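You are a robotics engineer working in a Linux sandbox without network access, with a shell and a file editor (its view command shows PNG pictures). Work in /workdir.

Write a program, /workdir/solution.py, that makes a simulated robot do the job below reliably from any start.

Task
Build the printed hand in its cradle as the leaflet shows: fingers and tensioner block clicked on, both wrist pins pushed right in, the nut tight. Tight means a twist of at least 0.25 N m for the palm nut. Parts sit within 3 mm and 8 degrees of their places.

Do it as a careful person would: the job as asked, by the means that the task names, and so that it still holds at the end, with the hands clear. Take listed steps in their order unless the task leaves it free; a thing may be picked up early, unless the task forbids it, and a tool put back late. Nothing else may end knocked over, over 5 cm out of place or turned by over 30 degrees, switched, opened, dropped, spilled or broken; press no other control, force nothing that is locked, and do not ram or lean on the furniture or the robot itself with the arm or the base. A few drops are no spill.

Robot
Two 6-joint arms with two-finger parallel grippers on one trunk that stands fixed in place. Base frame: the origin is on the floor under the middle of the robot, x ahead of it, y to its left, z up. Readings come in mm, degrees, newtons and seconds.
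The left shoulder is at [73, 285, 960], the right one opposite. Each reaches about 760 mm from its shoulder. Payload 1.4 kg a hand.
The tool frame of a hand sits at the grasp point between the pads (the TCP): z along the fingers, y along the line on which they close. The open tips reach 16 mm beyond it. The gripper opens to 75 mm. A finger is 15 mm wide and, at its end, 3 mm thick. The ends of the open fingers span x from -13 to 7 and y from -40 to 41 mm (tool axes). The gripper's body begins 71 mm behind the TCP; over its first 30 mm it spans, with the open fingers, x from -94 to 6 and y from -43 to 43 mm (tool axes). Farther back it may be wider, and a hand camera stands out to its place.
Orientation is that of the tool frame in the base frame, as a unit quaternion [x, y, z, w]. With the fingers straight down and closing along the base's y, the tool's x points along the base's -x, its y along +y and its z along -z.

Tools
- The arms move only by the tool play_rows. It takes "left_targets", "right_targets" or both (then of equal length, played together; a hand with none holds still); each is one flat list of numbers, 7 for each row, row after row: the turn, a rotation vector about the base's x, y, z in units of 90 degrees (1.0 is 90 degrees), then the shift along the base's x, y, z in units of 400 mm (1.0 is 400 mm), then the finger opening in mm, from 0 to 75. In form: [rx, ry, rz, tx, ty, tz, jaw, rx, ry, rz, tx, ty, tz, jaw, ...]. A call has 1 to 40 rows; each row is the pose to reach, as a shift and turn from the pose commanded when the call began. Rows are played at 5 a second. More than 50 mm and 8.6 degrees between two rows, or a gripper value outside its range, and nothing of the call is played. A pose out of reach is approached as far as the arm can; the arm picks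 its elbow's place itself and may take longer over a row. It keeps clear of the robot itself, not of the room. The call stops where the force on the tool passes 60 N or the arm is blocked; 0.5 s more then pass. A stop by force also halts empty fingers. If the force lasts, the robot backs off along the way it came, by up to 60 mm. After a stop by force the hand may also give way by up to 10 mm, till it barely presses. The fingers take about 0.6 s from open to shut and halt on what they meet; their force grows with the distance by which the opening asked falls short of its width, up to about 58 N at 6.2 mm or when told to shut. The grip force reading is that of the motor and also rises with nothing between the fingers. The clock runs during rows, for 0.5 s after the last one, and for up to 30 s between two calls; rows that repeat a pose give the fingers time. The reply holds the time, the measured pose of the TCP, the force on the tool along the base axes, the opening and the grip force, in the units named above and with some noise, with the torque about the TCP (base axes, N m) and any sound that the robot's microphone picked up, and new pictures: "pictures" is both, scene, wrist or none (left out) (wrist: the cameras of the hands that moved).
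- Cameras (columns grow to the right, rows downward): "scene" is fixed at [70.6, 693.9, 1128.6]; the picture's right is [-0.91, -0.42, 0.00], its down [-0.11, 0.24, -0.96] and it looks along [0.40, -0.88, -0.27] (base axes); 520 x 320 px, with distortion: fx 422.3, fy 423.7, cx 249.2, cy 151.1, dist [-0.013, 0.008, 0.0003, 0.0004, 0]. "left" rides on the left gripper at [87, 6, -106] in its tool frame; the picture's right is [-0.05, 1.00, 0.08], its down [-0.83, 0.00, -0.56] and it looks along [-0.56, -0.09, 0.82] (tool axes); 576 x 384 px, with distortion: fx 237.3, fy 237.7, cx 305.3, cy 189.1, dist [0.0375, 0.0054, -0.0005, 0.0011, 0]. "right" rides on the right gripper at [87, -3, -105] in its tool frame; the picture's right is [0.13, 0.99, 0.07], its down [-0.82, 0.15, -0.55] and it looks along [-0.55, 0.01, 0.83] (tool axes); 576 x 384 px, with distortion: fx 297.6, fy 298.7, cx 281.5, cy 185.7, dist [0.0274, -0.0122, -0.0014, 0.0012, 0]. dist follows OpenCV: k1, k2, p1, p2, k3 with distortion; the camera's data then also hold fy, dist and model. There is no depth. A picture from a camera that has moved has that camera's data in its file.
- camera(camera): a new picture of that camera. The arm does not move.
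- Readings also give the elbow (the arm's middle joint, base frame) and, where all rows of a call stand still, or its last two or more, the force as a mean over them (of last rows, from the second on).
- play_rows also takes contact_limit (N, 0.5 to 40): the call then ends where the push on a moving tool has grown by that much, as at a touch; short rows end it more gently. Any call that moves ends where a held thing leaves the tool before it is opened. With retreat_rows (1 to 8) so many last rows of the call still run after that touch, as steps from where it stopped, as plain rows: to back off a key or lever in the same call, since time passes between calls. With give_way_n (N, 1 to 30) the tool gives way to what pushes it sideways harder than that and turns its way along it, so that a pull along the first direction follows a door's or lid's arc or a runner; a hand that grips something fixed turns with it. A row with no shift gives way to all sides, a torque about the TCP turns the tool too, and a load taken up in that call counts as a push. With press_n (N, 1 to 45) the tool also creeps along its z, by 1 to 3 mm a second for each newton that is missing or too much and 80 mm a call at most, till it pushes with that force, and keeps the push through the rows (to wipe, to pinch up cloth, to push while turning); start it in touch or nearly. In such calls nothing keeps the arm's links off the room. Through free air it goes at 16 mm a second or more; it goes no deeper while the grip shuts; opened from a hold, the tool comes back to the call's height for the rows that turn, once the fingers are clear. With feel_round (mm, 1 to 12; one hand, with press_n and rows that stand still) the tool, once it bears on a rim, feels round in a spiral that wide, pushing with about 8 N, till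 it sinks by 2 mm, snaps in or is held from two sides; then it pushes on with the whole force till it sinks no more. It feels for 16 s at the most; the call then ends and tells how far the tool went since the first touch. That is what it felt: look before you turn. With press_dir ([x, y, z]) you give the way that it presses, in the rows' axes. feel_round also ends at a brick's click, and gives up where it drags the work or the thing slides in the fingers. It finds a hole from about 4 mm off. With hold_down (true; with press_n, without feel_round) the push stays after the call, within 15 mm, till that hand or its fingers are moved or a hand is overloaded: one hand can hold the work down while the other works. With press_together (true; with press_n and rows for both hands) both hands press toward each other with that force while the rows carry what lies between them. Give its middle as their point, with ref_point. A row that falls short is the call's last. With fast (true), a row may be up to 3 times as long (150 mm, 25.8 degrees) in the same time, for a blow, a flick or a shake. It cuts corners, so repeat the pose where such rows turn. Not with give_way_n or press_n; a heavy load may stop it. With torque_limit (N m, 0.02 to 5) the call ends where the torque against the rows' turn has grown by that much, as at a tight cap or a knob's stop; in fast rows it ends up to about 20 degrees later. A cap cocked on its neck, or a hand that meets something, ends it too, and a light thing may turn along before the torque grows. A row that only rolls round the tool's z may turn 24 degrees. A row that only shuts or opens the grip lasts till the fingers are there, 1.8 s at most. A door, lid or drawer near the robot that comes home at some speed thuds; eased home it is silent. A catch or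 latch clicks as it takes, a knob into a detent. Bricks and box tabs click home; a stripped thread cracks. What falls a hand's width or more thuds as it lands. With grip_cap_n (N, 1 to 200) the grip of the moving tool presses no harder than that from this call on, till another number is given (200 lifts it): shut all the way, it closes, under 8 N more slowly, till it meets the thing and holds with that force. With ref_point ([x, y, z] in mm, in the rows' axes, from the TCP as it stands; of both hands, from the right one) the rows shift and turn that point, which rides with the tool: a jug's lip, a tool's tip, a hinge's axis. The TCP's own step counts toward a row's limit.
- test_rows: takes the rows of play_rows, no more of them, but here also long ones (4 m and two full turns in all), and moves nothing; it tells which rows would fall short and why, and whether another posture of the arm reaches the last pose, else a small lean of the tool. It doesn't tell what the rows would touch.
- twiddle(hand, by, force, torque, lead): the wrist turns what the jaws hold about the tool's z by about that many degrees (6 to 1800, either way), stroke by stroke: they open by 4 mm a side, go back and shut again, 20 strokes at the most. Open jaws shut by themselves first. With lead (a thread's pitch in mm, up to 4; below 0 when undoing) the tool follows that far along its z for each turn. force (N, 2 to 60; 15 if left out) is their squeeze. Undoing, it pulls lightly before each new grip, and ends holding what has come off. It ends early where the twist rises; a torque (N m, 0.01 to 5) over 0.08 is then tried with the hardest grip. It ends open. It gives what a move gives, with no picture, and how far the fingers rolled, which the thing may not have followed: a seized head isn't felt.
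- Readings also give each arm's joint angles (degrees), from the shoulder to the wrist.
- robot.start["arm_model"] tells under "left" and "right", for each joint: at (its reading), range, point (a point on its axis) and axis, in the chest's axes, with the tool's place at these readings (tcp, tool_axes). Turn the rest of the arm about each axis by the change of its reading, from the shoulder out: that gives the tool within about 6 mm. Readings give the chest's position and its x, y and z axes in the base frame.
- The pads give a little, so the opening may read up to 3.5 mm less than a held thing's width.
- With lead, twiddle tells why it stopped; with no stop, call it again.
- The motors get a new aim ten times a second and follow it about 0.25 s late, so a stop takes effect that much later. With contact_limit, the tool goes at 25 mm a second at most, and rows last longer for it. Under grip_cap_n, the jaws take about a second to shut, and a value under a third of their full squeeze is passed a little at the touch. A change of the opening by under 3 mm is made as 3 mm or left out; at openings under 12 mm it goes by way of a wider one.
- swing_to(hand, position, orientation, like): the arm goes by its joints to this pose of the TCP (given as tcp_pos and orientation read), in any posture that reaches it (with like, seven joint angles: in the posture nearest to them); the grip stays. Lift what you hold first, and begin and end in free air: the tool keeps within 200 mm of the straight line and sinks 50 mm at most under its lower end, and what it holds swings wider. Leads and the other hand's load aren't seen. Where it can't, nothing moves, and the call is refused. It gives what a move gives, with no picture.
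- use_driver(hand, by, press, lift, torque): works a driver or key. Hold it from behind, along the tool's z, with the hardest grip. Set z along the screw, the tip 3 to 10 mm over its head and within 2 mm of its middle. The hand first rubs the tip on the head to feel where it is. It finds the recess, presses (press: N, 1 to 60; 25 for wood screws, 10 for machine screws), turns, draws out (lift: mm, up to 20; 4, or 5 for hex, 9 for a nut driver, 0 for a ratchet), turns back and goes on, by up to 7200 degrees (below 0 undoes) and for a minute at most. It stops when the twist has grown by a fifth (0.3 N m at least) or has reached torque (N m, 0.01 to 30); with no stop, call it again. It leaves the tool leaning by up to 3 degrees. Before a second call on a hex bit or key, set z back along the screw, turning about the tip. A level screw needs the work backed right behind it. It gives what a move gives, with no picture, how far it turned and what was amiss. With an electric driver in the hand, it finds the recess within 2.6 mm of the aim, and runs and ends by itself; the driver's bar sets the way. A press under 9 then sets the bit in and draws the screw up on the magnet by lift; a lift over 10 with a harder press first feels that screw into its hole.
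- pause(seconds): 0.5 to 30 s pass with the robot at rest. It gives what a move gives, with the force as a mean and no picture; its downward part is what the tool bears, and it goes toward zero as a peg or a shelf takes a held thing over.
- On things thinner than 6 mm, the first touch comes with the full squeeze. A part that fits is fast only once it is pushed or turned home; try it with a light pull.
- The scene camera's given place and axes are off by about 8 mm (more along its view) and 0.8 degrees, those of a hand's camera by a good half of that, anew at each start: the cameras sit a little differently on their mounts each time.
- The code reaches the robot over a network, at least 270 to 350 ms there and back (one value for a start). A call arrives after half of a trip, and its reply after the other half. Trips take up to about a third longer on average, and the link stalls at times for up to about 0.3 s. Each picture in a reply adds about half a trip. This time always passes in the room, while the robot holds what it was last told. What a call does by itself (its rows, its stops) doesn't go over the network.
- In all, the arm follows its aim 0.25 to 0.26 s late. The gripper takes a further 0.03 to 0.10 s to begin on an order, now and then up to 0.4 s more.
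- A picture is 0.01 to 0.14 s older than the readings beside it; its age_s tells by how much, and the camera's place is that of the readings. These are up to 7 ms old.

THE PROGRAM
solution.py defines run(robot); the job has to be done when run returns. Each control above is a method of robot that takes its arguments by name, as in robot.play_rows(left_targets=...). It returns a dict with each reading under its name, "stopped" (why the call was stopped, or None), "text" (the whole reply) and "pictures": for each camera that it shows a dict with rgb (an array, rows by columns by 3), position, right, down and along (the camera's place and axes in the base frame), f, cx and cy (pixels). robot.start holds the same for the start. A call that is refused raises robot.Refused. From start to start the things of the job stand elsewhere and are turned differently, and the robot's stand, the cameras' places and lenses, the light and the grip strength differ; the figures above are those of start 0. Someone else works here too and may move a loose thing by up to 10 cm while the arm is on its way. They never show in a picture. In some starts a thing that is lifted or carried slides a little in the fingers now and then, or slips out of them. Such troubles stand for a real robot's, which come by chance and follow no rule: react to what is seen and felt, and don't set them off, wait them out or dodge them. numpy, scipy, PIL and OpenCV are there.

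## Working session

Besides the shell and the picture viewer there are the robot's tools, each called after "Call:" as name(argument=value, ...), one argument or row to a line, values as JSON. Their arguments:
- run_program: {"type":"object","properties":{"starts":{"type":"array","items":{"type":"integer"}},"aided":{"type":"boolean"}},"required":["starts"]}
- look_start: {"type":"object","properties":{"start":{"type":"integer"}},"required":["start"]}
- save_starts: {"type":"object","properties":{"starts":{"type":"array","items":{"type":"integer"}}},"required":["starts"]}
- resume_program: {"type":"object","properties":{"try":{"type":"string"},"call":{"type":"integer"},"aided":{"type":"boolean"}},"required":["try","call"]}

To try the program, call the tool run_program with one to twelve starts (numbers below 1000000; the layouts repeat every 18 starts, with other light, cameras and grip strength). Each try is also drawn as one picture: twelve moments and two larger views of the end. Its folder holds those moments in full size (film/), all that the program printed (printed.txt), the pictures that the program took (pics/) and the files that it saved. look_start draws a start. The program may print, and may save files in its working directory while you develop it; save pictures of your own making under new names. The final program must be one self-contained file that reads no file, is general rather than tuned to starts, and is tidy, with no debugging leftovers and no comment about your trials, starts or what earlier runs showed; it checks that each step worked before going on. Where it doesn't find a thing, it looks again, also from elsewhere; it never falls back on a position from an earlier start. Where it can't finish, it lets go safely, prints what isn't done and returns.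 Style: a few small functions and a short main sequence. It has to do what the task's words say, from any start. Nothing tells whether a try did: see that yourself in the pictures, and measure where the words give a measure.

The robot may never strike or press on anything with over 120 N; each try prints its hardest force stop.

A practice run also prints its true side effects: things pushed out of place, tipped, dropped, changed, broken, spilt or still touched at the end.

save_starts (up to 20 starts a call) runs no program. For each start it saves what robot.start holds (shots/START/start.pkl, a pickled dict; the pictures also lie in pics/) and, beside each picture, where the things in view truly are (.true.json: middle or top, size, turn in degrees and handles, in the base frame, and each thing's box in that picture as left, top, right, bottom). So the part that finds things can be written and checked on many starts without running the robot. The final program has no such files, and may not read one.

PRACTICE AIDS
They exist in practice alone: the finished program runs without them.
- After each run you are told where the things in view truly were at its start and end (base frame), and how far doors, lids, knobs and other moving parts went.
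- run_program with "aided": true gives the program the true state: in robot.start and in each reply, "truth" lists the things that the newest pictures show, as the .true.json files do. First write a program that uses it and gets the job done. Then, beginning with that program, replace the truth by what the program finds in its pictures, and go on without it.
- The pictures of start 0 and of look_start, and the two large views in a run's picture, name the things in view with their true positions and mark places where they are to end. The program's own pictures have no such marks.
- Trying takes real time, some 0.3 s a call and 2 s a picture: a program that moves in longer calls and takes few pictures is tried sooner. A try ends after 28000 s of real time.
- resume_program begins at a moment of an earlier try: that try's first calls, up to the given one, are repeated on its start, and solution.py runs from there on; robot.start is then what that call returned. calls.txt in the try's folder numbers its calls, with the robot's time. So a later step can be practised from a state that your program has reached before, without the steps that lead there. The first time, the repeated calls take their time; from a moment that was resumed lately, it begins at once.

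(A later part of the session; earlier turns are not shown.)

Call:
run_program(
  starts=[223,224,225,226,227,228,229,230,231,232,233,234],
  aided=false,
)

```text
start 223: the program ran to its end; ended at 2003 s after 1071 calls; force stops 0; side effects: none; picture: runs/045_start223/film.png
truly, at the start (base frame, mm): printed palm middle [414.0, 459.0, 764.0], turned 179.0 degrees; tendon bar middle [352.0, 36.0, 752.0], turned 95.0 degrees; palm cover middle [496.0, 575.0, 750.0], turned -6.0 degrees; forearm cuff middle [567.0, 650.0, 772.0], turned 78.0 degrees; wrist pin middle [443.0, 107.0, 753.0], turned 125.0 degrees; wrist pin middle [270.0, -13.0, 753.0], turned -49.0 degrees; thumb link middle [596.0, 154.0, 754.0], turned -89.0 degrees; thumb tip middle [391.0, 548.0, 754.0], turned 59.0 degrees; finger link middle [311.0, 553.0, 754.0], turned -124.0 degrees; finger tip middle [580.0, 84.0, 754.0], turned 154.0 degrees; finger link middle [289.0, -132.0, 754.0], turned -167.0 degrees; finger tip middle [294.0, 84.0, 754.0], turned 28.0 degrees; finger link middle [626.0, 247.0, 754.0], turned 33.0 degrees; finger tip middle [615.0, -30.0, 754.0], turned 42.0 degrees; finger link middle [270.0, 354.0, 754.0], turned 12.0 degrees; finger tip middle [636.0, 367.0, 754.0], turned -144.0 degrees
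truly, at the end (base frame, mm): printed palm middle [462.0, 245.0, 785.0], turned -95.0 degrees; palm cover middle [450.0, 236.0, 792.0], turned -95.0 degrees; forearm cuff middle [366.0, 243.0, 793.0], turned -95.0 degrees; wrist pin middle [414.0, 279.0, 779.0], turned 24.0 degrees; wrist pin middle [408.0, 199.0, 779.0], turned 12.0 degrees; thumb link middle [478.0, 308.0, 775.0], turned -95.0 degrees; thumb tip middle [500.0, 327.0, 775.0], turned -95.0 degrees; finger link middle [532.0, 273.0, 775.0], turned -95.0 degrees; finger tip middle [572.0, 275.0, 775.0], turned -95.0 degrees; finger link middle [537.0, 243.0, 775.0], turned -94.0 degrees; finger tip middle [580.0, 241.0, 775.0], turned -94.0 degrees; finger link middle [531.0, 213.0, 775.0], turned -95.0 degrees; finger tip middle [572.0, 207.0, 775.0], turned -95.0 degrees; finger link middle [517.0, 185.0, 775.0], turned -95.0 degrees; finger tip middle [549.0, 176.0, 775.0], turned -95.0 degrees; palm nut middle [437.0, 237.0, 803.0], turned 128.0 degrees
The hand is built.

start 224: the program ran to its end; ended at 2194 s after 1211 calls; force stops 0; side effects: none; picture: runs/045_start224/film.png
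truly, at the start (base frame, mm): printed palm middle [286.0, -71.0, 753.0], turned 80.0 degrees; tendon bar middle [366.0, -699.0, 743.0], turned -103.0 degrees; palm cover middle [426.0, -38.0, 740.0], turned -14.0 degrees; forearm cuff middle [590.0, 30.0, 761.0], turned -74.0 degrees; wrist pin middle [584.0, -200.0, 744.0], turned -94.0 degrees; wrist pin middle [479.0, -466.0, 744.0], turned -106.0 degrees; thumb link middle [411.0, -510.0, 744.0], turned 25.0 degrees; thumb tip middle [488.0, -382.0, 744.0], turned 47.0 degrees; finger link middle [561.0, -342.0, 744.0], turned 110.0 degrees; finger tip middle [400.0, 63.0, 744.0], turned 80.0 degrees; finger link middle [531.0, -699.0, 744.0], turned 115.0 degrees; finger tip middle [582.0, 133.0, 744.0], turned 129.0 degrees; finger link middle [382.0, 145.0, 744.0], turned 9.0 degrees; finger tip middle [288.0, 100.0, 744.0], turned -117.0 degrees; finger link middle [230.0, -307.0, 744.0], turned 175.0 degrees; finger tip middle [239.0, -751.0, 744.0], turned -29.0 degrees
truly, at the end (base frame, mm): printed palm middle [413.0, -269.0, 773.0], turned -88.0 degrees; tendon bar middle [415.0, -280.0, 766.0], turned -88.0 degrees; palm cover middle [403.0, -280.0, 780.0], turned -89.0 degrees; forearm cuff middle [325.0, -283.0, 781.0], turned -87.0 degrees; wrist pin middle [369.0, -318.0, 768.0], turned 164.0 degrees; thumb link middle [421.0, -210.0, 764.0], turned -89.0 degrees; finger link middle [476.0, -236.0, 764.0], turned -88.0 degrees; finger tip middle [512.0, -230.0, 764.0], turned -87.0 degrees; finger link middle [484.0, -264.0, 764.0], turned -89.0 degrees; finger tip middle [524.0, -261.0, 764.0], turned -88.0 degrees; finger link middle [482.0, -292.0, 764.0], turned -89.0 degrees; finger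 tip middle [520.0, -294.0, 764.0], turned -88.0 degrees; finger link middle [472.0, -320.0, 764.0], turned -89.0 degrees; finger tip middle [502.0, -325.0, 764.0], turned -87.0 degrees; palm nut middle [391.0, -280.0, 790.0], turned 138.0 degrees; tensioner block middle [317.0, -283.0, 804.0], turned -86.0 degrees
The hand is built.

start 225: the program ran to its end; ended at 2112 s after 1137 calls; force stops 0; side effects: none; picture: runs/045_start225/film.png
truly, at the start (base frame, mm): printed palm middle [366.0, -105.0, 765.0], turned 5.0 degrees; tendon bar middle [563.0, -69.0, 755.0], turned 132.0 degrees; palm cover middle [456.0, -137.0, 753.0], turned -80.0 degrees; forearm cuff middle [667.0, 8.0, 772.0], turned 1.0 degrees; wrist pin middle [396.0, -693.0, 756.0], turned 30.0 degrees; wrist pin middle [598.0, -440.0, 756.0], turned -96.0 degrees; thumb link middle [642.0, -145.0, 756.0], turned -34.0 degrees; thumb tip middle [424.0, -535.0, 756.0], turned 96.0 degrees; finger link middle [548.0, 78.0, 756.0], turned -24.0 degrees; finger tip middle [301.0, -529.0, 756.0], turned 94.0 degrees; finger link middle [500.0, -602.0, 756.0], turned -173.0 degrees; finger tip middle [373.0, -460.0, 756.0], turned -11.0 degrees; finger link middle [510.0, -147.0, 756.0], turned 15.0 degrees; finger tip middle [410.0, 10.0, 756.0], turned -51.0 degrees; finger link middle [487.0, -746.0, 756.0], turned 175.0 degrees; finger tip middle [526.0, -506.0, 756.0], turned 79.0 degrees
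truly, at the end (base frame, mm): printed palm middle [493.0, -325.0, 784.0], turned -92.0 degrees; tendon bar middle [494.0, -335.0, 777.0], turned 88.0 degrees; palm cover middle [483.0, -334.0, 790.0], turned -92.0 degrees; forearm cuff middle [410.0, -332.0, 791.0], turned -91.0 degrees; wrist pin middle [449.0, -367.0, 779.0], turned -172.0 degrees; thumb link middle [504.0, -269.0, 775.0], turned -92.0 degrees; thumb tip middle [522.0, -251.0, 775.0], turned -93.0 degrees; finger link middle [554.0, -297.0, 775.0], turned -92.0 degrees; finger tip middle [588.0, -293.0, 775.0], turned -92.0 degrees; finger link middle [560.0, -323.0, 775.0], turned -92.0 degrees; finger tip middle [598.0, -323.0, 775.0], turned -92.0 degrees; finger link middle [556.0, -350.0, 775.0], turned -92.0 degrees; finger tip middle [592.0, -353.0, 775.0], turned -93.0 degrees; finger link middle [545.0, -376.0, 775.0], turned -91.0 degrees; finger tip middle [573.0, -382.0, 775.0], turned -90.0 degrees; palm nut middle [472.0, -334.0, 799.0], turned -120.0 degrees
The hand is built.

start 226: the program ran to its end; ended at 2060 s after 1071 calls; force stops 0; side effects: none; picture: runs/045_start226/film.png
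truly, at the start (base frame, mm): printed palm middle [605.0, -47.0, 762.0], turned -68.0 degrees; tendon bar middle [449.0, -140.0, 750.0], turned 168.0 degrees; palm cover middle [477.0, -20.0, 748.0], turned -9.0 degrees; forearm cuff middle [294.0, -138.0, 770.0], turned -167.0 degrees; wrist pin middle [500.0, 141.0, 751.0], turned -151.0 degrees; wrist pin middle [499.0, -465.0, 751.0], turned -78.0 degrees; thumb link middle [604.0, -208.0, 752.0], turned -29.0 degrees; thumb tip middle [370.0, -629.0, 752.0], turned -7.0 degrees; finger link middle [491.0, -591.0, 752.0], turned 25.0 degrees; finger tip middle [381.0, -460.0, 752.0], turned 132.0 degrees; finger link middle [328.0, -531.0, 752.0], turned -73.0 degrees; finger tip middle [433.0, -693.0, 752.0], turned 72.0 degrees; finger link middle [305.0, -673.0, 752.0], turned 62.0 degrees; finger tip middle [336.0, -23.0, 752.0], turned 113.0 degrees; finger link middle [256.0, -367.0, 752.0], turned -160.0 degrees; finger tip middle [266.0, 20.0, 752.0], turned -61.0 degrees
truly, at the end (base frame, mm): printed palm middle [464.0, -297.0, 784.0], turned -83.0 degrees; palm cover middle [453.0, -309.0, 790.0], turned -84.0 degrees; forearm cuff middle [370.0, -319.0, 792.0], turned -84.0 degrees; wrist pin middle [421.0, -354.0, 777.0], turned -15.0 degrees; finger link middle [529.0, -256.0, 773.0], turned -83.0 degrees; finger tip middle [567.0, -245.0, 773.0], turned -83.0 degrees; finger link middle [540.0, -285.0, 773.0], turned -83.0 degrees; finger tip middle [583.0, -278.0, 773.0], turned -83.0 degrees; finger link middle [540.0, -316.0, 773.0], turned -83.0 degrees; finger tip middle [581.0, -313.0, 773.0], turned -83.0 degrees; finger link middle [532.0, -347.0, 774.0], turned -83.0 degrees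; finger tip middle [565.0, -349.0, 774.0], turned -83.0 degrees; palm nut middle [441.0, -311.0, 802.0], turned 131.0 degrees; tensioner block middle [362.0, -320.0, 817.0], turned -82.0 degrees; switch board middle [400.0, 746.0, 752.0], turned -88.0 degrees
The hand is built.

start 227: the program ran to its end; ended at 2346 s after 1245 calls; force stops 0; side effects: none; picture: runs/045_start227/film.png
truly, at the start (base frame, mm): printed palm middle [455.0, 415.0, 753.0], turned -83.0 degrees; tendon bar middle [308.0, -347.0, 743.0], turned 175.0 degrees; palm cover middle [646.0, 356.0, 740.0], turned 1.0 degrees; forearm cuff middle [615.0, 526.0, 761.0], turned -130.0 degrees; wrist pin middle [587.0, 41.0, 744.0], turned 164.0 degrees; wrist pin middle [460.0, -6.0, 744.0], turned -176.0 degrees; thumb link middle [452.0, -183.0, 744.0], turned 127.0 degrees; thumb tip middle [692.0, 251.0, 744.0], turned 155.0 degrees; finger link middle [462.0, 300.0, 744.0], turned 54.0 degrees; finger tip middle [549.0, -33.0, 744.0], turned -177.0 degrees; finger link middle [318.0, -200.0, 744.0], turned 51.0 degrees; finger tip middle [530.0, -150.0, 744.0], turned -62.0 degrees; finger link middle [460.0, -257.0, 744.0], turned 50.0 degrees; finger tip middle [380.0, 40.0, 744.0], turned 25.0 degrees; finger link middle [515.0, 560.0, 744.0], turned -19.0 degrees; finger tip middle [549.0, 384.0, 744.0], turned -22.0 degrees
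truly, at the end (base frame, mm): printed palm middle [527.0, 156.0, 773.0], turned -96.0 degrees; palm cover middle [514.0, 147.0, 780.0], turned -96.0 degrees; forearm cuff middle [438.0, 156.0, 781.0], turned -96.0 degrees; wrist pin middle [485.0, 188.0, 768.0], turned 12.0 degrees; wrist pin middle [476.0, 113.0, 767.0], turned 152.0 degrees; thumb link middle [543.0, 215.0, 764.0], turned -97.0 degrees; thumb tip middle [564.0, 232.0, 764.0], turned -96.0 degrees; finger link middle [593.0, 180.0, 764.0], turned -97.0 degrees; finger tip middle [630.0, 182.0, 764.0], turned -97.0 degrees; finger link middle [597.0, 152.0, 764.0], turned -97.0 degrees; finger tip middle [638.0, 149.0, 764.0], turned -97.0 degrees; finger link middle [591.0, 124.0, 764.0], turned -97.0 degrees; finger tip middle [629.0, 117.0, 764.0], turned -97.0 degrees; finger link middle [577.0, 98.0, 764.0], turned -96.0 degrees; finger tip middle [607.0, 89.0, 764.0], turned -97.0 degrees; palm nut middle [503.0, 148.0, 790.0], turned 157.0 degrees
purple tip: the grip missed
Stopped: it cannot be reached.
The hand is built.

start 228: the program ran to its end; ended at 2809 s after 1507 calls; force stops 0; side effects: none; picture: runs/045_start228/film.png
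truly, at the start (base frame, mm): printed palm middle [617.0, 276.0, 762.0], turned 114.0 degrees; tendon bar middle [269.0, 106.0, 750.0], turned -91.0 degrees; palm cover middle [659.0, 153.0, 748.0], turned 32.0 degrees; forearm cuff middle [473.0, 92.0, 769.0], turned 77.0 degrees; wrist pin middle [338.0, 149.0, 751.0], turned 139.0 degrees; wrist pin middle [485.0, 292.0, 751.0], turned -105.0 degrees; thumb link middle [337.0, -489.0, 752.0], turned 167.0 degrees; thumb tip middle [453.0, -242.0, 752.0], turned 168.0 degrees; finger link middle [428.0, -439.0, 752.0], turned 111.0 degrees; finger tip middle [279.0, -208.0, 752.0], turned -170.0 degrees; finger link middle [285.0, -7.0, 752.0], turned -5.0 degrees; finger tip middle [298.0, -285.0, 752.0], turned 139.0 degrees; finger link middle [535.0, -326.0, 752.0], turned 146.0 degrees; finger tip middle [404.0, -504.0, 752.0], turned 14.0 degrees; finger link middle [395.0, -406.0, 752.0], turned -64.0 degrees; finger tip middle [478.0, -413.0, 752.0], turned -143.0 degrees
truly, at the end (base frame, mm): printed palm middle [486.0, -101.0, 782.0], turned -85.0 degrees; palm cover middle [475.0, -113.0, 788.0], turned -85.0 degrees; forearm cuff middle [396.0, -121.0, 789.0], turned -85.0 degrees; wrist pin middle [443.0, -154.0, 776.0], turned -148.0 degrees; wrist pin middle [436.0, -79.0, 776.0], turned -33.0 degrees; thumb link middle [490.0, -40.0, 772.0], turned -86.0 degrees; thumb tip middle [508.0, -19.0, 772.0], turned -87.0 degrees; finger link middle [547.0, -64.0, 772.0], turned -86.0 degrees; finger tip middle [584.0, -56.0, 772.0], turned -87.0 degrees; finger link middle [557.0, -92.0, 772.0], turned -84.0 degrees; finger tip middle [598.0, -86.0, 772.0], turned -84.0 degrees; finger link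 middle [556.0, -121.0, 772.0], turned -85.0 degrees; finger tip middle [595.0, -120.0, 772.0], turned -85.0 degrees; finger link middle [548.0, -149.0, 772.0], turned -85.0 degrees; finger tip middle [579.0, -152.0, 772.0], turned -84.0 degrees; palm nut middle [464.0, -114.0, 799.0], turned -11.0 degrees
The hand is built.

start 229: the program ran to its end; ended at 1671 s after 910 calls; force stops 0; side effects: none; picture: runs/045_start229/film.png
truly, at the start (base frame, mm): printed palm middle [351.0, -94.0, 760.0], turned -90.0 degrees; tendon bar middle [355.0, -458.0, 749.0], turned -38.0 degrees; palm cover middle [548.0, -84.0, 747.0], turned 4.0 degrees; forearm cuff middle [532.0, 47.0, 768.0], turned -88.0 degrees; wrist pin middle [243.0, -324.0, 750.0], turned -164.0 degrees; wrist pin middle [245.0, -251.0, 750.0], turned 129.0 degrees; thumb link middle [516.0, -695.0, 751.0], turned 87.0 degrees; thumb tip middle [482.0, -123.0, 751.0], turned -75.0 degrees; finger link middle [394.0, -653.0, 751.0], turned 128.0 degrees; finger tip middle [306.0, 124.0, 751.0], turned -153.0 degrees; finger link middle [504.0, -596.0, 751.0], turned -89.0 degrees; finger tip middle [414.0, 15.0, 751.0], turned 52.0 degrees; finger link middle [251.0, -4.0, 751.0], turned -31.0 degrees; finger tip middle [474.0, -476.0, 751.0], turned 149.0 degrees; finger link middle [312.0, -504.0, 751.0], turned -96.0 degrees; finger tip middle [574.0, -188.0, 751.0], turned 0.0 degrees
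truly, at the end (base frame, mm): printed palm middle [444.0, -321.0, 780.0], turned -90.0 degrees; palm cover middle [433.0, -331.0, 787.0], turned -90.0 degrees; forearm cuff middle [353.0, -332.0, 788.0], turned -89.0 degrees; wrist pin middle [397.0, -370.0, 775.0], turned -24.0 degrees; finger link middle [515.0, -317.0, 771.0], turned -90.0 degrees; finger tip middle [556.0, -315.0, 771.0], turned -91.0 degrees; finger link middle [512.0, -345.0, 771.0], turned -89.0 degrees; finger tip middle [551.0, -347.0, 771.0], turned -89.0 degrees; finger link middle [501.0, -373.0, 771.0], turned -90.0 degrees; finger tip middle [532.0, -379.0, 771.0], turned -90.0 degrees; tensioner block middle [345.0, -333.0, 811.0], turned 91.0 degrees; switch board middle [482.0, 725.0, 751.0], turned -93.0 degrees
The hand is built.

start 230: the program ran to its end; ended at 1905 s after 1027 calls; force stops 0; side effects: none; picture: runs/045_start230/film.png
truly, at the start (base frame, mm): printed palm middle [709.0, 534.0, 758.0], turned -54.0 degrees; tendon bar middle [630.0, 581.0, 747.0], turned 151.0 degrees; palm cover middle [540.0, 446.0, 745.0], turned 25.0 degrees; forearm cuff middle [392.0, 460.0, 765.0], turned -19.0 degrees; wrist pin middle [443.0, 0.0, 748.0], turned 60.0 degrees; wrist pin middle [433.0, 121.0, 749.0], turned 95.0 degrees; thumb link middle [499.0, 376.0, 749.0], turned -122.0 degrees; thumb tip middle [617.0, 308.0, 749.0], turned 133.0 degrees; finger link middle [609.0, -66.0, 749.0], turned 20.0 degrees; finger tip middle [291.0, -87.0, 749.0], turned 145.0 degrees; finger link middle [455.0, -94.0, 749.0], turned 138.0 degrees; finger tip middle [300.0, 325.0, 749.0], turned 116.0 degrees; finger link middle [315.0, -201.0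, 749.0], turned -106.0 degrees; finger tip middle [420.0, 574.0, 749.0], turned -95.0 degrees; finger link middle [271.0, -14.0, 749.0], turned 56.0 degrees; finger tip middle [601.0, -203.0, 749.0], turned -58.0 degrees
truly, at the end (base frame, mm): printed palm middle [481.0, 219.0, 777.0], turned -93.0 degrees; palm cover middle [470.0, 210.0, 783.0], turned -93.0 degrees; forearm cuff middle [395.0, 214.0, 784.0], turned -92.0 degrees; wrist pin middle [435.0, 175.0, 772.0], turned -155.0 degrees; wrist pin middle [438.0, 247.0, 772.0], turned -93.0 degrees; thumb link middle [493.0, 276.0, 768.0], turned -93.0 degrees; thumb tip middle [513.0, 294.0, 768.0], turned -93.0 degrees; finger link middle [544.0, 246.0, 768.0], turned -92.0 degrees; finger tip middle [579.0, 251.0, 768.0], turned -92.0 degrees; finger link middle [550.0, 219.0, 768.0], turned -93.0 degrees; finger tip middle [589.0, 219.0, 768.0], turned -93.0 degrees; finger link middle [545.0, 192.0, 768.0], turned -94.0 degrees; finger tip middle [582.0, 188.0, 768.0], turned -93.0 degrees; finger link middle [533.0, 166.0, 768.0], turned -94.0 degrees; finger tip middle [562.0, 159.0, 768.0], turned -94.0 degrees; palm nut middle [459.0, 210.0, 793.0], turned -44.0 degrees
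cuff: stopped in row 5 (left hand): the held thing left the tool; the commanded pose is now the measured one
The hand is built.

start 231: the program ran to its end; ended at 2259 s after 1202 calls; force stops 0; side effects: none; picture: runs/045_start231/film.png
truly, at the start (base frame, mm): printed palm middle [298.0, -15.0, 754.0], turned -97.0 degrees; tendon bar middle [178.0, -252.0, 742.0], turned -121.0 degrees; palm cover middle [434.0, -4.0, 740.0], turned -112.0 degrees; forearm cuff middle [649.0, -1.0, 762.0], turned -116.0 degrees; wrist pin middle [311.0, 106.0, 743.0], turned -163.0 degrees; wrist pin middle [366.0, -520.0, 743.0], turned 146.0 degrees; thumb link middle [411.0, -544.0, 744.0], turned 82.0 degrees; thumb tip middle [345.0, -412.0, 744.0], turned -3.0 degrees; finger link middle [277.0, -518.0, 744.0], turned 46.0 degrees; finger tip middle [440.0, -461.0, 744.0], turned -38.0 degrees; finger link middle [346.0, -605.0, 744.0], turned 38.0 degrees; finger tip middle [251.0, -570.0, 744.0], turned -110.0 degrees; finger link middle [361.0, 176.0, 744.0], turned 123.0 degrees; finger tip middle [183.0, -187.0, 744.0], turned -128.0 degrees; finger link middle [201.0, -482.0, 744.0], turned 80.0 degrees; finger tip middle [530.0, -236.0, 744.0], turned -14.0 degrees
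truly, at the end (base frame, mm): printed palm middle [385.0, -283.0, 775.0], turned -91.0 degrees; palm cover middle [373.0, -294.0, 782.0], turned -92.0 degrees; forearm cuff middle [288.0, -292.0, 783.0], turned -90.0 degrees; wrist pin middle [334.0, -331.0, 769.0], turned -23.0 degrees; thumb tip middle [417.0, -198.0, 765.0], turned -92.0 degrees; finger link middle [454.0, -251.0, 765.0], turned -92.0 degrees; finger tip middle [493.0, -246.0, 765.0], turned -92.0 degrees; finger link middle [460.0, -281.0, 765.0], turned -92.0 degrees; finger tip middle [504.0, -281.0, 765.0], turned -92.0 degrees; finger link middle [456.0, -311.0, 765.0], turned -92.0 degrees; finger tip middle [497.0, -315.0, 765.0], turned -92.0 degrees; finger link middle [444.0, -340.0, 765.0], turned -91.0 degrees; finger tip middle [476.0, -347.0, 765.0], turned -90.0 degrees; palm nut middle [360.0, -293.0, 793.0], turned 40.0 degrees; tensioner block middle [280.0, -292.0, 808.0], turned -90.0 degrees; switch board middle [449.0, 761.0, 744.0], turned -95.0 degrees
purple tip: a finger came down on something
The hand is built.

start 232: the program ran to its end; ended at 2349 s after 1229 calls; force stops 0; side effects: none; picture: runs/045_start232/film.png
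truly, at the start (base frame, mm): printed palm middle [345.0, -77.0, 751.0], turned 28.0 degrees; tendon bar middle [472.0, -455.0, 739.0], turned -171.0 degrees; palm cover middle [478.0, -139.0, 737.0], turned 143.0 degrees; forearm cuff middle [697.0, 34.0, 759.0], turned -148.0 degrees; wrist pin middle [557.0, -169.0, 740.0], turned -98.0 degrees; wrist pin middle [545.0, -483.0, 740.0], turned -88.0 degrees; thumb link middle [438.0, 125.0, 741.0], turned 163.0 degrees; thumb tip middle [287.0, -215.0, 741.0], turned 68.0 degrees; finger link middle [404.0, -547.0, 741.0], turned 86.0 degrees; finger tip middle [296.0, -772.0, 741.0], turned -109.0 degrees; finger link middle [522.0, 13.0, 741.0], turned -79.0 degrees; finger tip middle [365.0, -460.0, 741.0], turned 108.0 degrees; finger link middle [592.0, -111.0, 741.0], turned 159.0 degrees; finger tip middle [463.0, -715.0, 741.0], turned 149.0 degrees; finger link middle [531.0, 156.0, 741.0], turned -61.0 degrees; finger tip middle [292.0, -609.0, 741.0], turned -34.0 degrees
truly, at the end (base frame, mm): printed palm middle [474.0, -333.0, 772.0], turned -94.0 degrees; palm cover middle [462.0, -343.0, 779.0], turned -94.0 degrees; forearm cuff middle [377.0, -338.0, 780.0], turned -94.0 degrees; wrist pin middle [421.0, -381.0, 766.0], turned -26.0 degrees; thumb link middle [488.0, -270.0, 762.0], turned -93.0 degrees; thumb tip middle [510.0, -249.0, 762.0], turned -93.0 degrees; finger link middle [545.0, -304.0, 762.0], turned -94.0 degrees; finger tip middle [585.0, -300.0, 762.0], turned -94.0 degrees; finger link middle [551.0, -334.0, 762.0], turned -94.0 degrees; finger tip middle [594.0, -335.0, 762.0], turned -94.0 degrees; finger link middle [546.0, -365.0, 762.0], turned -94.0 degrees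; finger tip middle [586.0, -370.0, 762.0], turned -94.0 degrees; finger link middle [532.0, -394.0, 762.0], turned -94.0 degrees; finger tip middle [564.0, -402.0, 762.0], turned -96.0 degrees; palm nut middle [449.0, -343.0, 790.0], turned 92.0 degrees; tensioner block middle [369.0, -338.0, 806.0], turned 86.0 degrees
The hand is built.

start 233: the program ran to its end; ended at 2010 s after 1037 calls; force stops 0; side effects: none; picture: runs/045_start233/film.png
truly, at the start (base frame, mm): printed palm middle [586.0, 65.0, 755.0], turned 40.0 degrees; tendon bar middle [246.0, -390.0, 743.0], turned 97.0 degrees; palm cover middle [421.0, -118.0, 740.0], turned 127.0 degrees; forearm cuff middle [280.0, -106.0, 763.0], turned -105.0 degrees; wrist pin middle [239.0, -265.0, 744.0], turned 76.0 degrees; wrist pin middle [483.0, -686.0, 744.0], turned -93.0 degrees; thumb link middle [373.0, -13.0, 745.0], turned 165.0 degrees; thumb tip middle [453.0, -497.0, 745.0], turned -82.0 degrees; finger link middle [634.0, -505.0, 745.0], turned -123.0 degrees; finger tip middle [599.0, -441.0, 745.0], turned -160.0 degrees; finger link middle [444.0, -23.0, 745.0], turned -86.0 degrees; finger tip middle [480.0, 58.0, 745.0], turned 57.0 degrees; finger link middle [390.0, -557.0, 745.0], turned 103.0 degrees; finger tip middle [403.0, -620.0, 745.0], turned -177.0 degrees; finger link middle [576.0, -657.0, 745.0], turned -10.0 degrees; finger tip middle [474.0, -582.0, 745.0], turned 58.0 degrees
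truly, at the end (base frame, mm): printed palm middle [451.0, -364.0, 776.0], turned -85.0 degrees; palm cover middle [441.0, -376.0, 783.0], turned -86.0 degrees; forearm cuff middle [357.0, -384.0, 784.0], turned -85.0 degrees; wrist pin middle [406.0, -419.0, 770.0], turned -53.0 degrees; wrist pin middle [399.0, -340.0, 770.0], turned -113.0 degrees; thumb link middle [455.0, -299.0, 766.0], turned -85.0 degrees; finger link middle [516.0, -324.0, 766.0], turned -85.0 degrees; finger tip middle [555.0, -314.0, 766.0], turned -84.0 degrees; finger link middle [527.0, -353.0, 766.0], turned -84.0 degrees; finger tip middle [570.0, -347.0, 766.0], turned -84.0 degrees; finger link middle [526.0, -384.0, 766.0], turned -85.0 degrees; finger tip middle [567.0, -382.0, 766.0], turned -85.0 degrees; finger link middle [517.0, -414.0, 766.0], turned -85.0 degrees; finger tip middle [550.0, -418.0, 766.0], turned -85.0 degrees; palm nut middle [428.0, -377.0, 794.0], turned 4.0 degrees; tensioner block middle [348.0, -385.0, 809.0], turned -85.0 degrees
cuff: stopped in row 7 (right hand): the held thing left the tool; the commanded pose is now the measured one
The hand is built.

start 234: the program ran to its end; ended at 1806 s after 1051 calls; force stops 0; side effects: none; picture: runs/045_start234/film.png
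truly, at the start (base frame, mm): printed palm middle [301.0, -70.0, 761.0], turned -76.0 degrees; tendon bar middle [381.0, -658.0, 750.0], turned -165.0 degrees; palm cover middle [454.0, -21.0, 747.0], turned -97.0 degrees; forearm cuff middle [618.0, 162.0, 769.0], turned -154.0 degrees; wrist pin middle [435.0, -423.0, 751.0], turned 164.0 degrees; wrist pin middle [496.0, -397.0, 751.0], turned -48.0 degrees; thumb link middle [323.0, 97.0, 751.0], turned 57.0 degrees; thumb tip middle [618.0, -189.0, 751.0], turned 121.0 degrees; finger link middle [539.0, -462.0, 751.0], turned -23.0 degrees; finger tip middle [487.0, 114.0, 751.0], turned 56.0 degrees; finger link middle [416.0, -121.0, 751.0], turned 94.0 degrees; finger tip middle [477.0, -737.0, 751.0], turned -156.0 degrees; finger link middle [306.0, -442.0, 751.0], turned 136.0 degrees; finger tip middle [282.0, -330.0, 751.0], turned 168.0 degrees; finger link middle [616.0, -106.0, 751.0], turned 17.0 degrees; finger tip middle [565.0, 11.0, 751.0], turned -27.0 degrees
truly, at the end (base frame, mm): printed palm middle [558.0, -304.0, 782.0], turned 48.0 degrees; tendon bar middle [381.0, -658.0, 750.0], turned -165.0 degrees; palm cover middle [454.0, -21.0, 747.0], turned -97.0 degrees; forearm cuff middle [618.0, 162.0, 769.0], turned -154.0 degrees; wrist pin middle [435.0, -423.0, 751.0], turned 164.0 degrees; wrist pin middle [496.0, -397.0, 751.0], turned -48.0 degrees; thumb link middle [508.0, -344.0, 772.0], turned 48.0 degrees; thumb tip middle [510.0, -164.0, 772.0], turned -95.0 degrees; finger link middle [486.0, -283.0, 772.0], turned 47.0 degrees; finger tip middle [454.0, -261.0, 772.0], turned 46.0 degrees; finger link middle [500.0, -256.0, 772.0], turned 47.0 degrees; finger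 tip middle [468.0, -229.0, 772.0], turned 48.0 degrees; finger link middle [523.0, -236.0, 772.0], turned 48.0 degrees; finger tip middle [495.0, -208.0, 772.0], turned 47.0 degrees; finger link middle [551.0, -223.0, 772.0], turned 47.0 degrees; finger tip middle [532.0, -197.0, 772.0], turned 48.0 degrees
purple tip: it did not click
purple tip: it did not click
purple tip: it did not click
purple tip: it did not click
purple tip: it did not click
Stopped: the purple tip could not be put on.
Not done: purple tip, tendon bar, cover, nut, cuff, first wrist pin, second wrist pin, tensioner block
```

```bash
cd /workdir; sed -n 1,3p runs/045_start234/calls.txt | cut -c1-300; grep -n -i "snap\|pop\|stop\|thud" runs/045_start234/calls.txt | cut -c1-200 | tail -20; ls runs/045_start234/pics | grep png | sort -n | awk -F_ '$1>440 && $1<760' | sed 's/.png//' | tr '\n' ' '; cat runs/045_start234/pics/$(ls runs/045_start234/pics | grep json | sort -n | tail -1) | tr -d ' \n' | cut -c1-600
```

```text
1 4.8 s play_rows
2 5.9 s swing_to
3 9.7 s play_rows
441_right 452_right 459_right 463_right 482_right 485_right 490_right 494_right 496_right 508_right 516_right 520_right 539_right 542_right 548_right 551_right 553_right 562_right 569_right 573_right 596_left 599_left 606_left 609_left 619_right 622_right 633_right 635_right 637_right 647_right 654_right 658_right 677_right 680_right 687_right 690_right 698_right 701_right 705_right 707_right 711_right 718_right 725_right 731_right 733_right 736_right 741_right 743_right 745_right 753_right {"position":[395.5,-157.0,918.5],"right":[0.2109,0.9706,-0.1154],"down":[0.6601,-0.0544,0.7492],"along":[0.721,-0.2342,-0.6523],"f":265.6,"cx":287.6,"cy":185.6,"fy":265.3,"dist":[-0.0106,0.0069,0.0009,-0.001,0],"model":"radial","age_s":0.02}
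```

```bash
cd /workdir && cat > dev/sheet.py <<'E'
import sys,glob,cv2,numpy as np
ims=[]
for n in sys.argv[2:]:
    f=[f for f in glob.glob(f'/workdir/runs/{sys.argv[1]}/pics/*.png') if int(f.split('/')[-1].split('_')[0])==int(n)][0]
    im=cv2.resize(cv2.imread(f),(480,320),interpolation=cv2.INTER_AREA); cv2.putText(im,n,(5,25),0,.8,(0,255,255),2); ims.append(im)
ims+=[0*ims[0]]*(-len(ims)%4)
cv2.imwrite('/workdir/v/a.png',np.vstack([np.hstack(ims[i:i+4]) for i in range(0,len(ims),4)]))
E
ls runs/045_start234/pics | grep png | sort -n | awk -F_ '$1>750' | sed 's/_right.png//' | tr '\n' ' '; python3 dev/sheet.py 045_start234 658 677 680 690 701 707 718 725 741 743 745 753
```

```text
753 760 764 783 802 825 827 830 836 838 840 847 855 858 876 895 916 918 921 926 928 931 943 950 954 976 996 1016 1018 1021 1028 1030 1032 1046 1054 1058 1077 1098 
```

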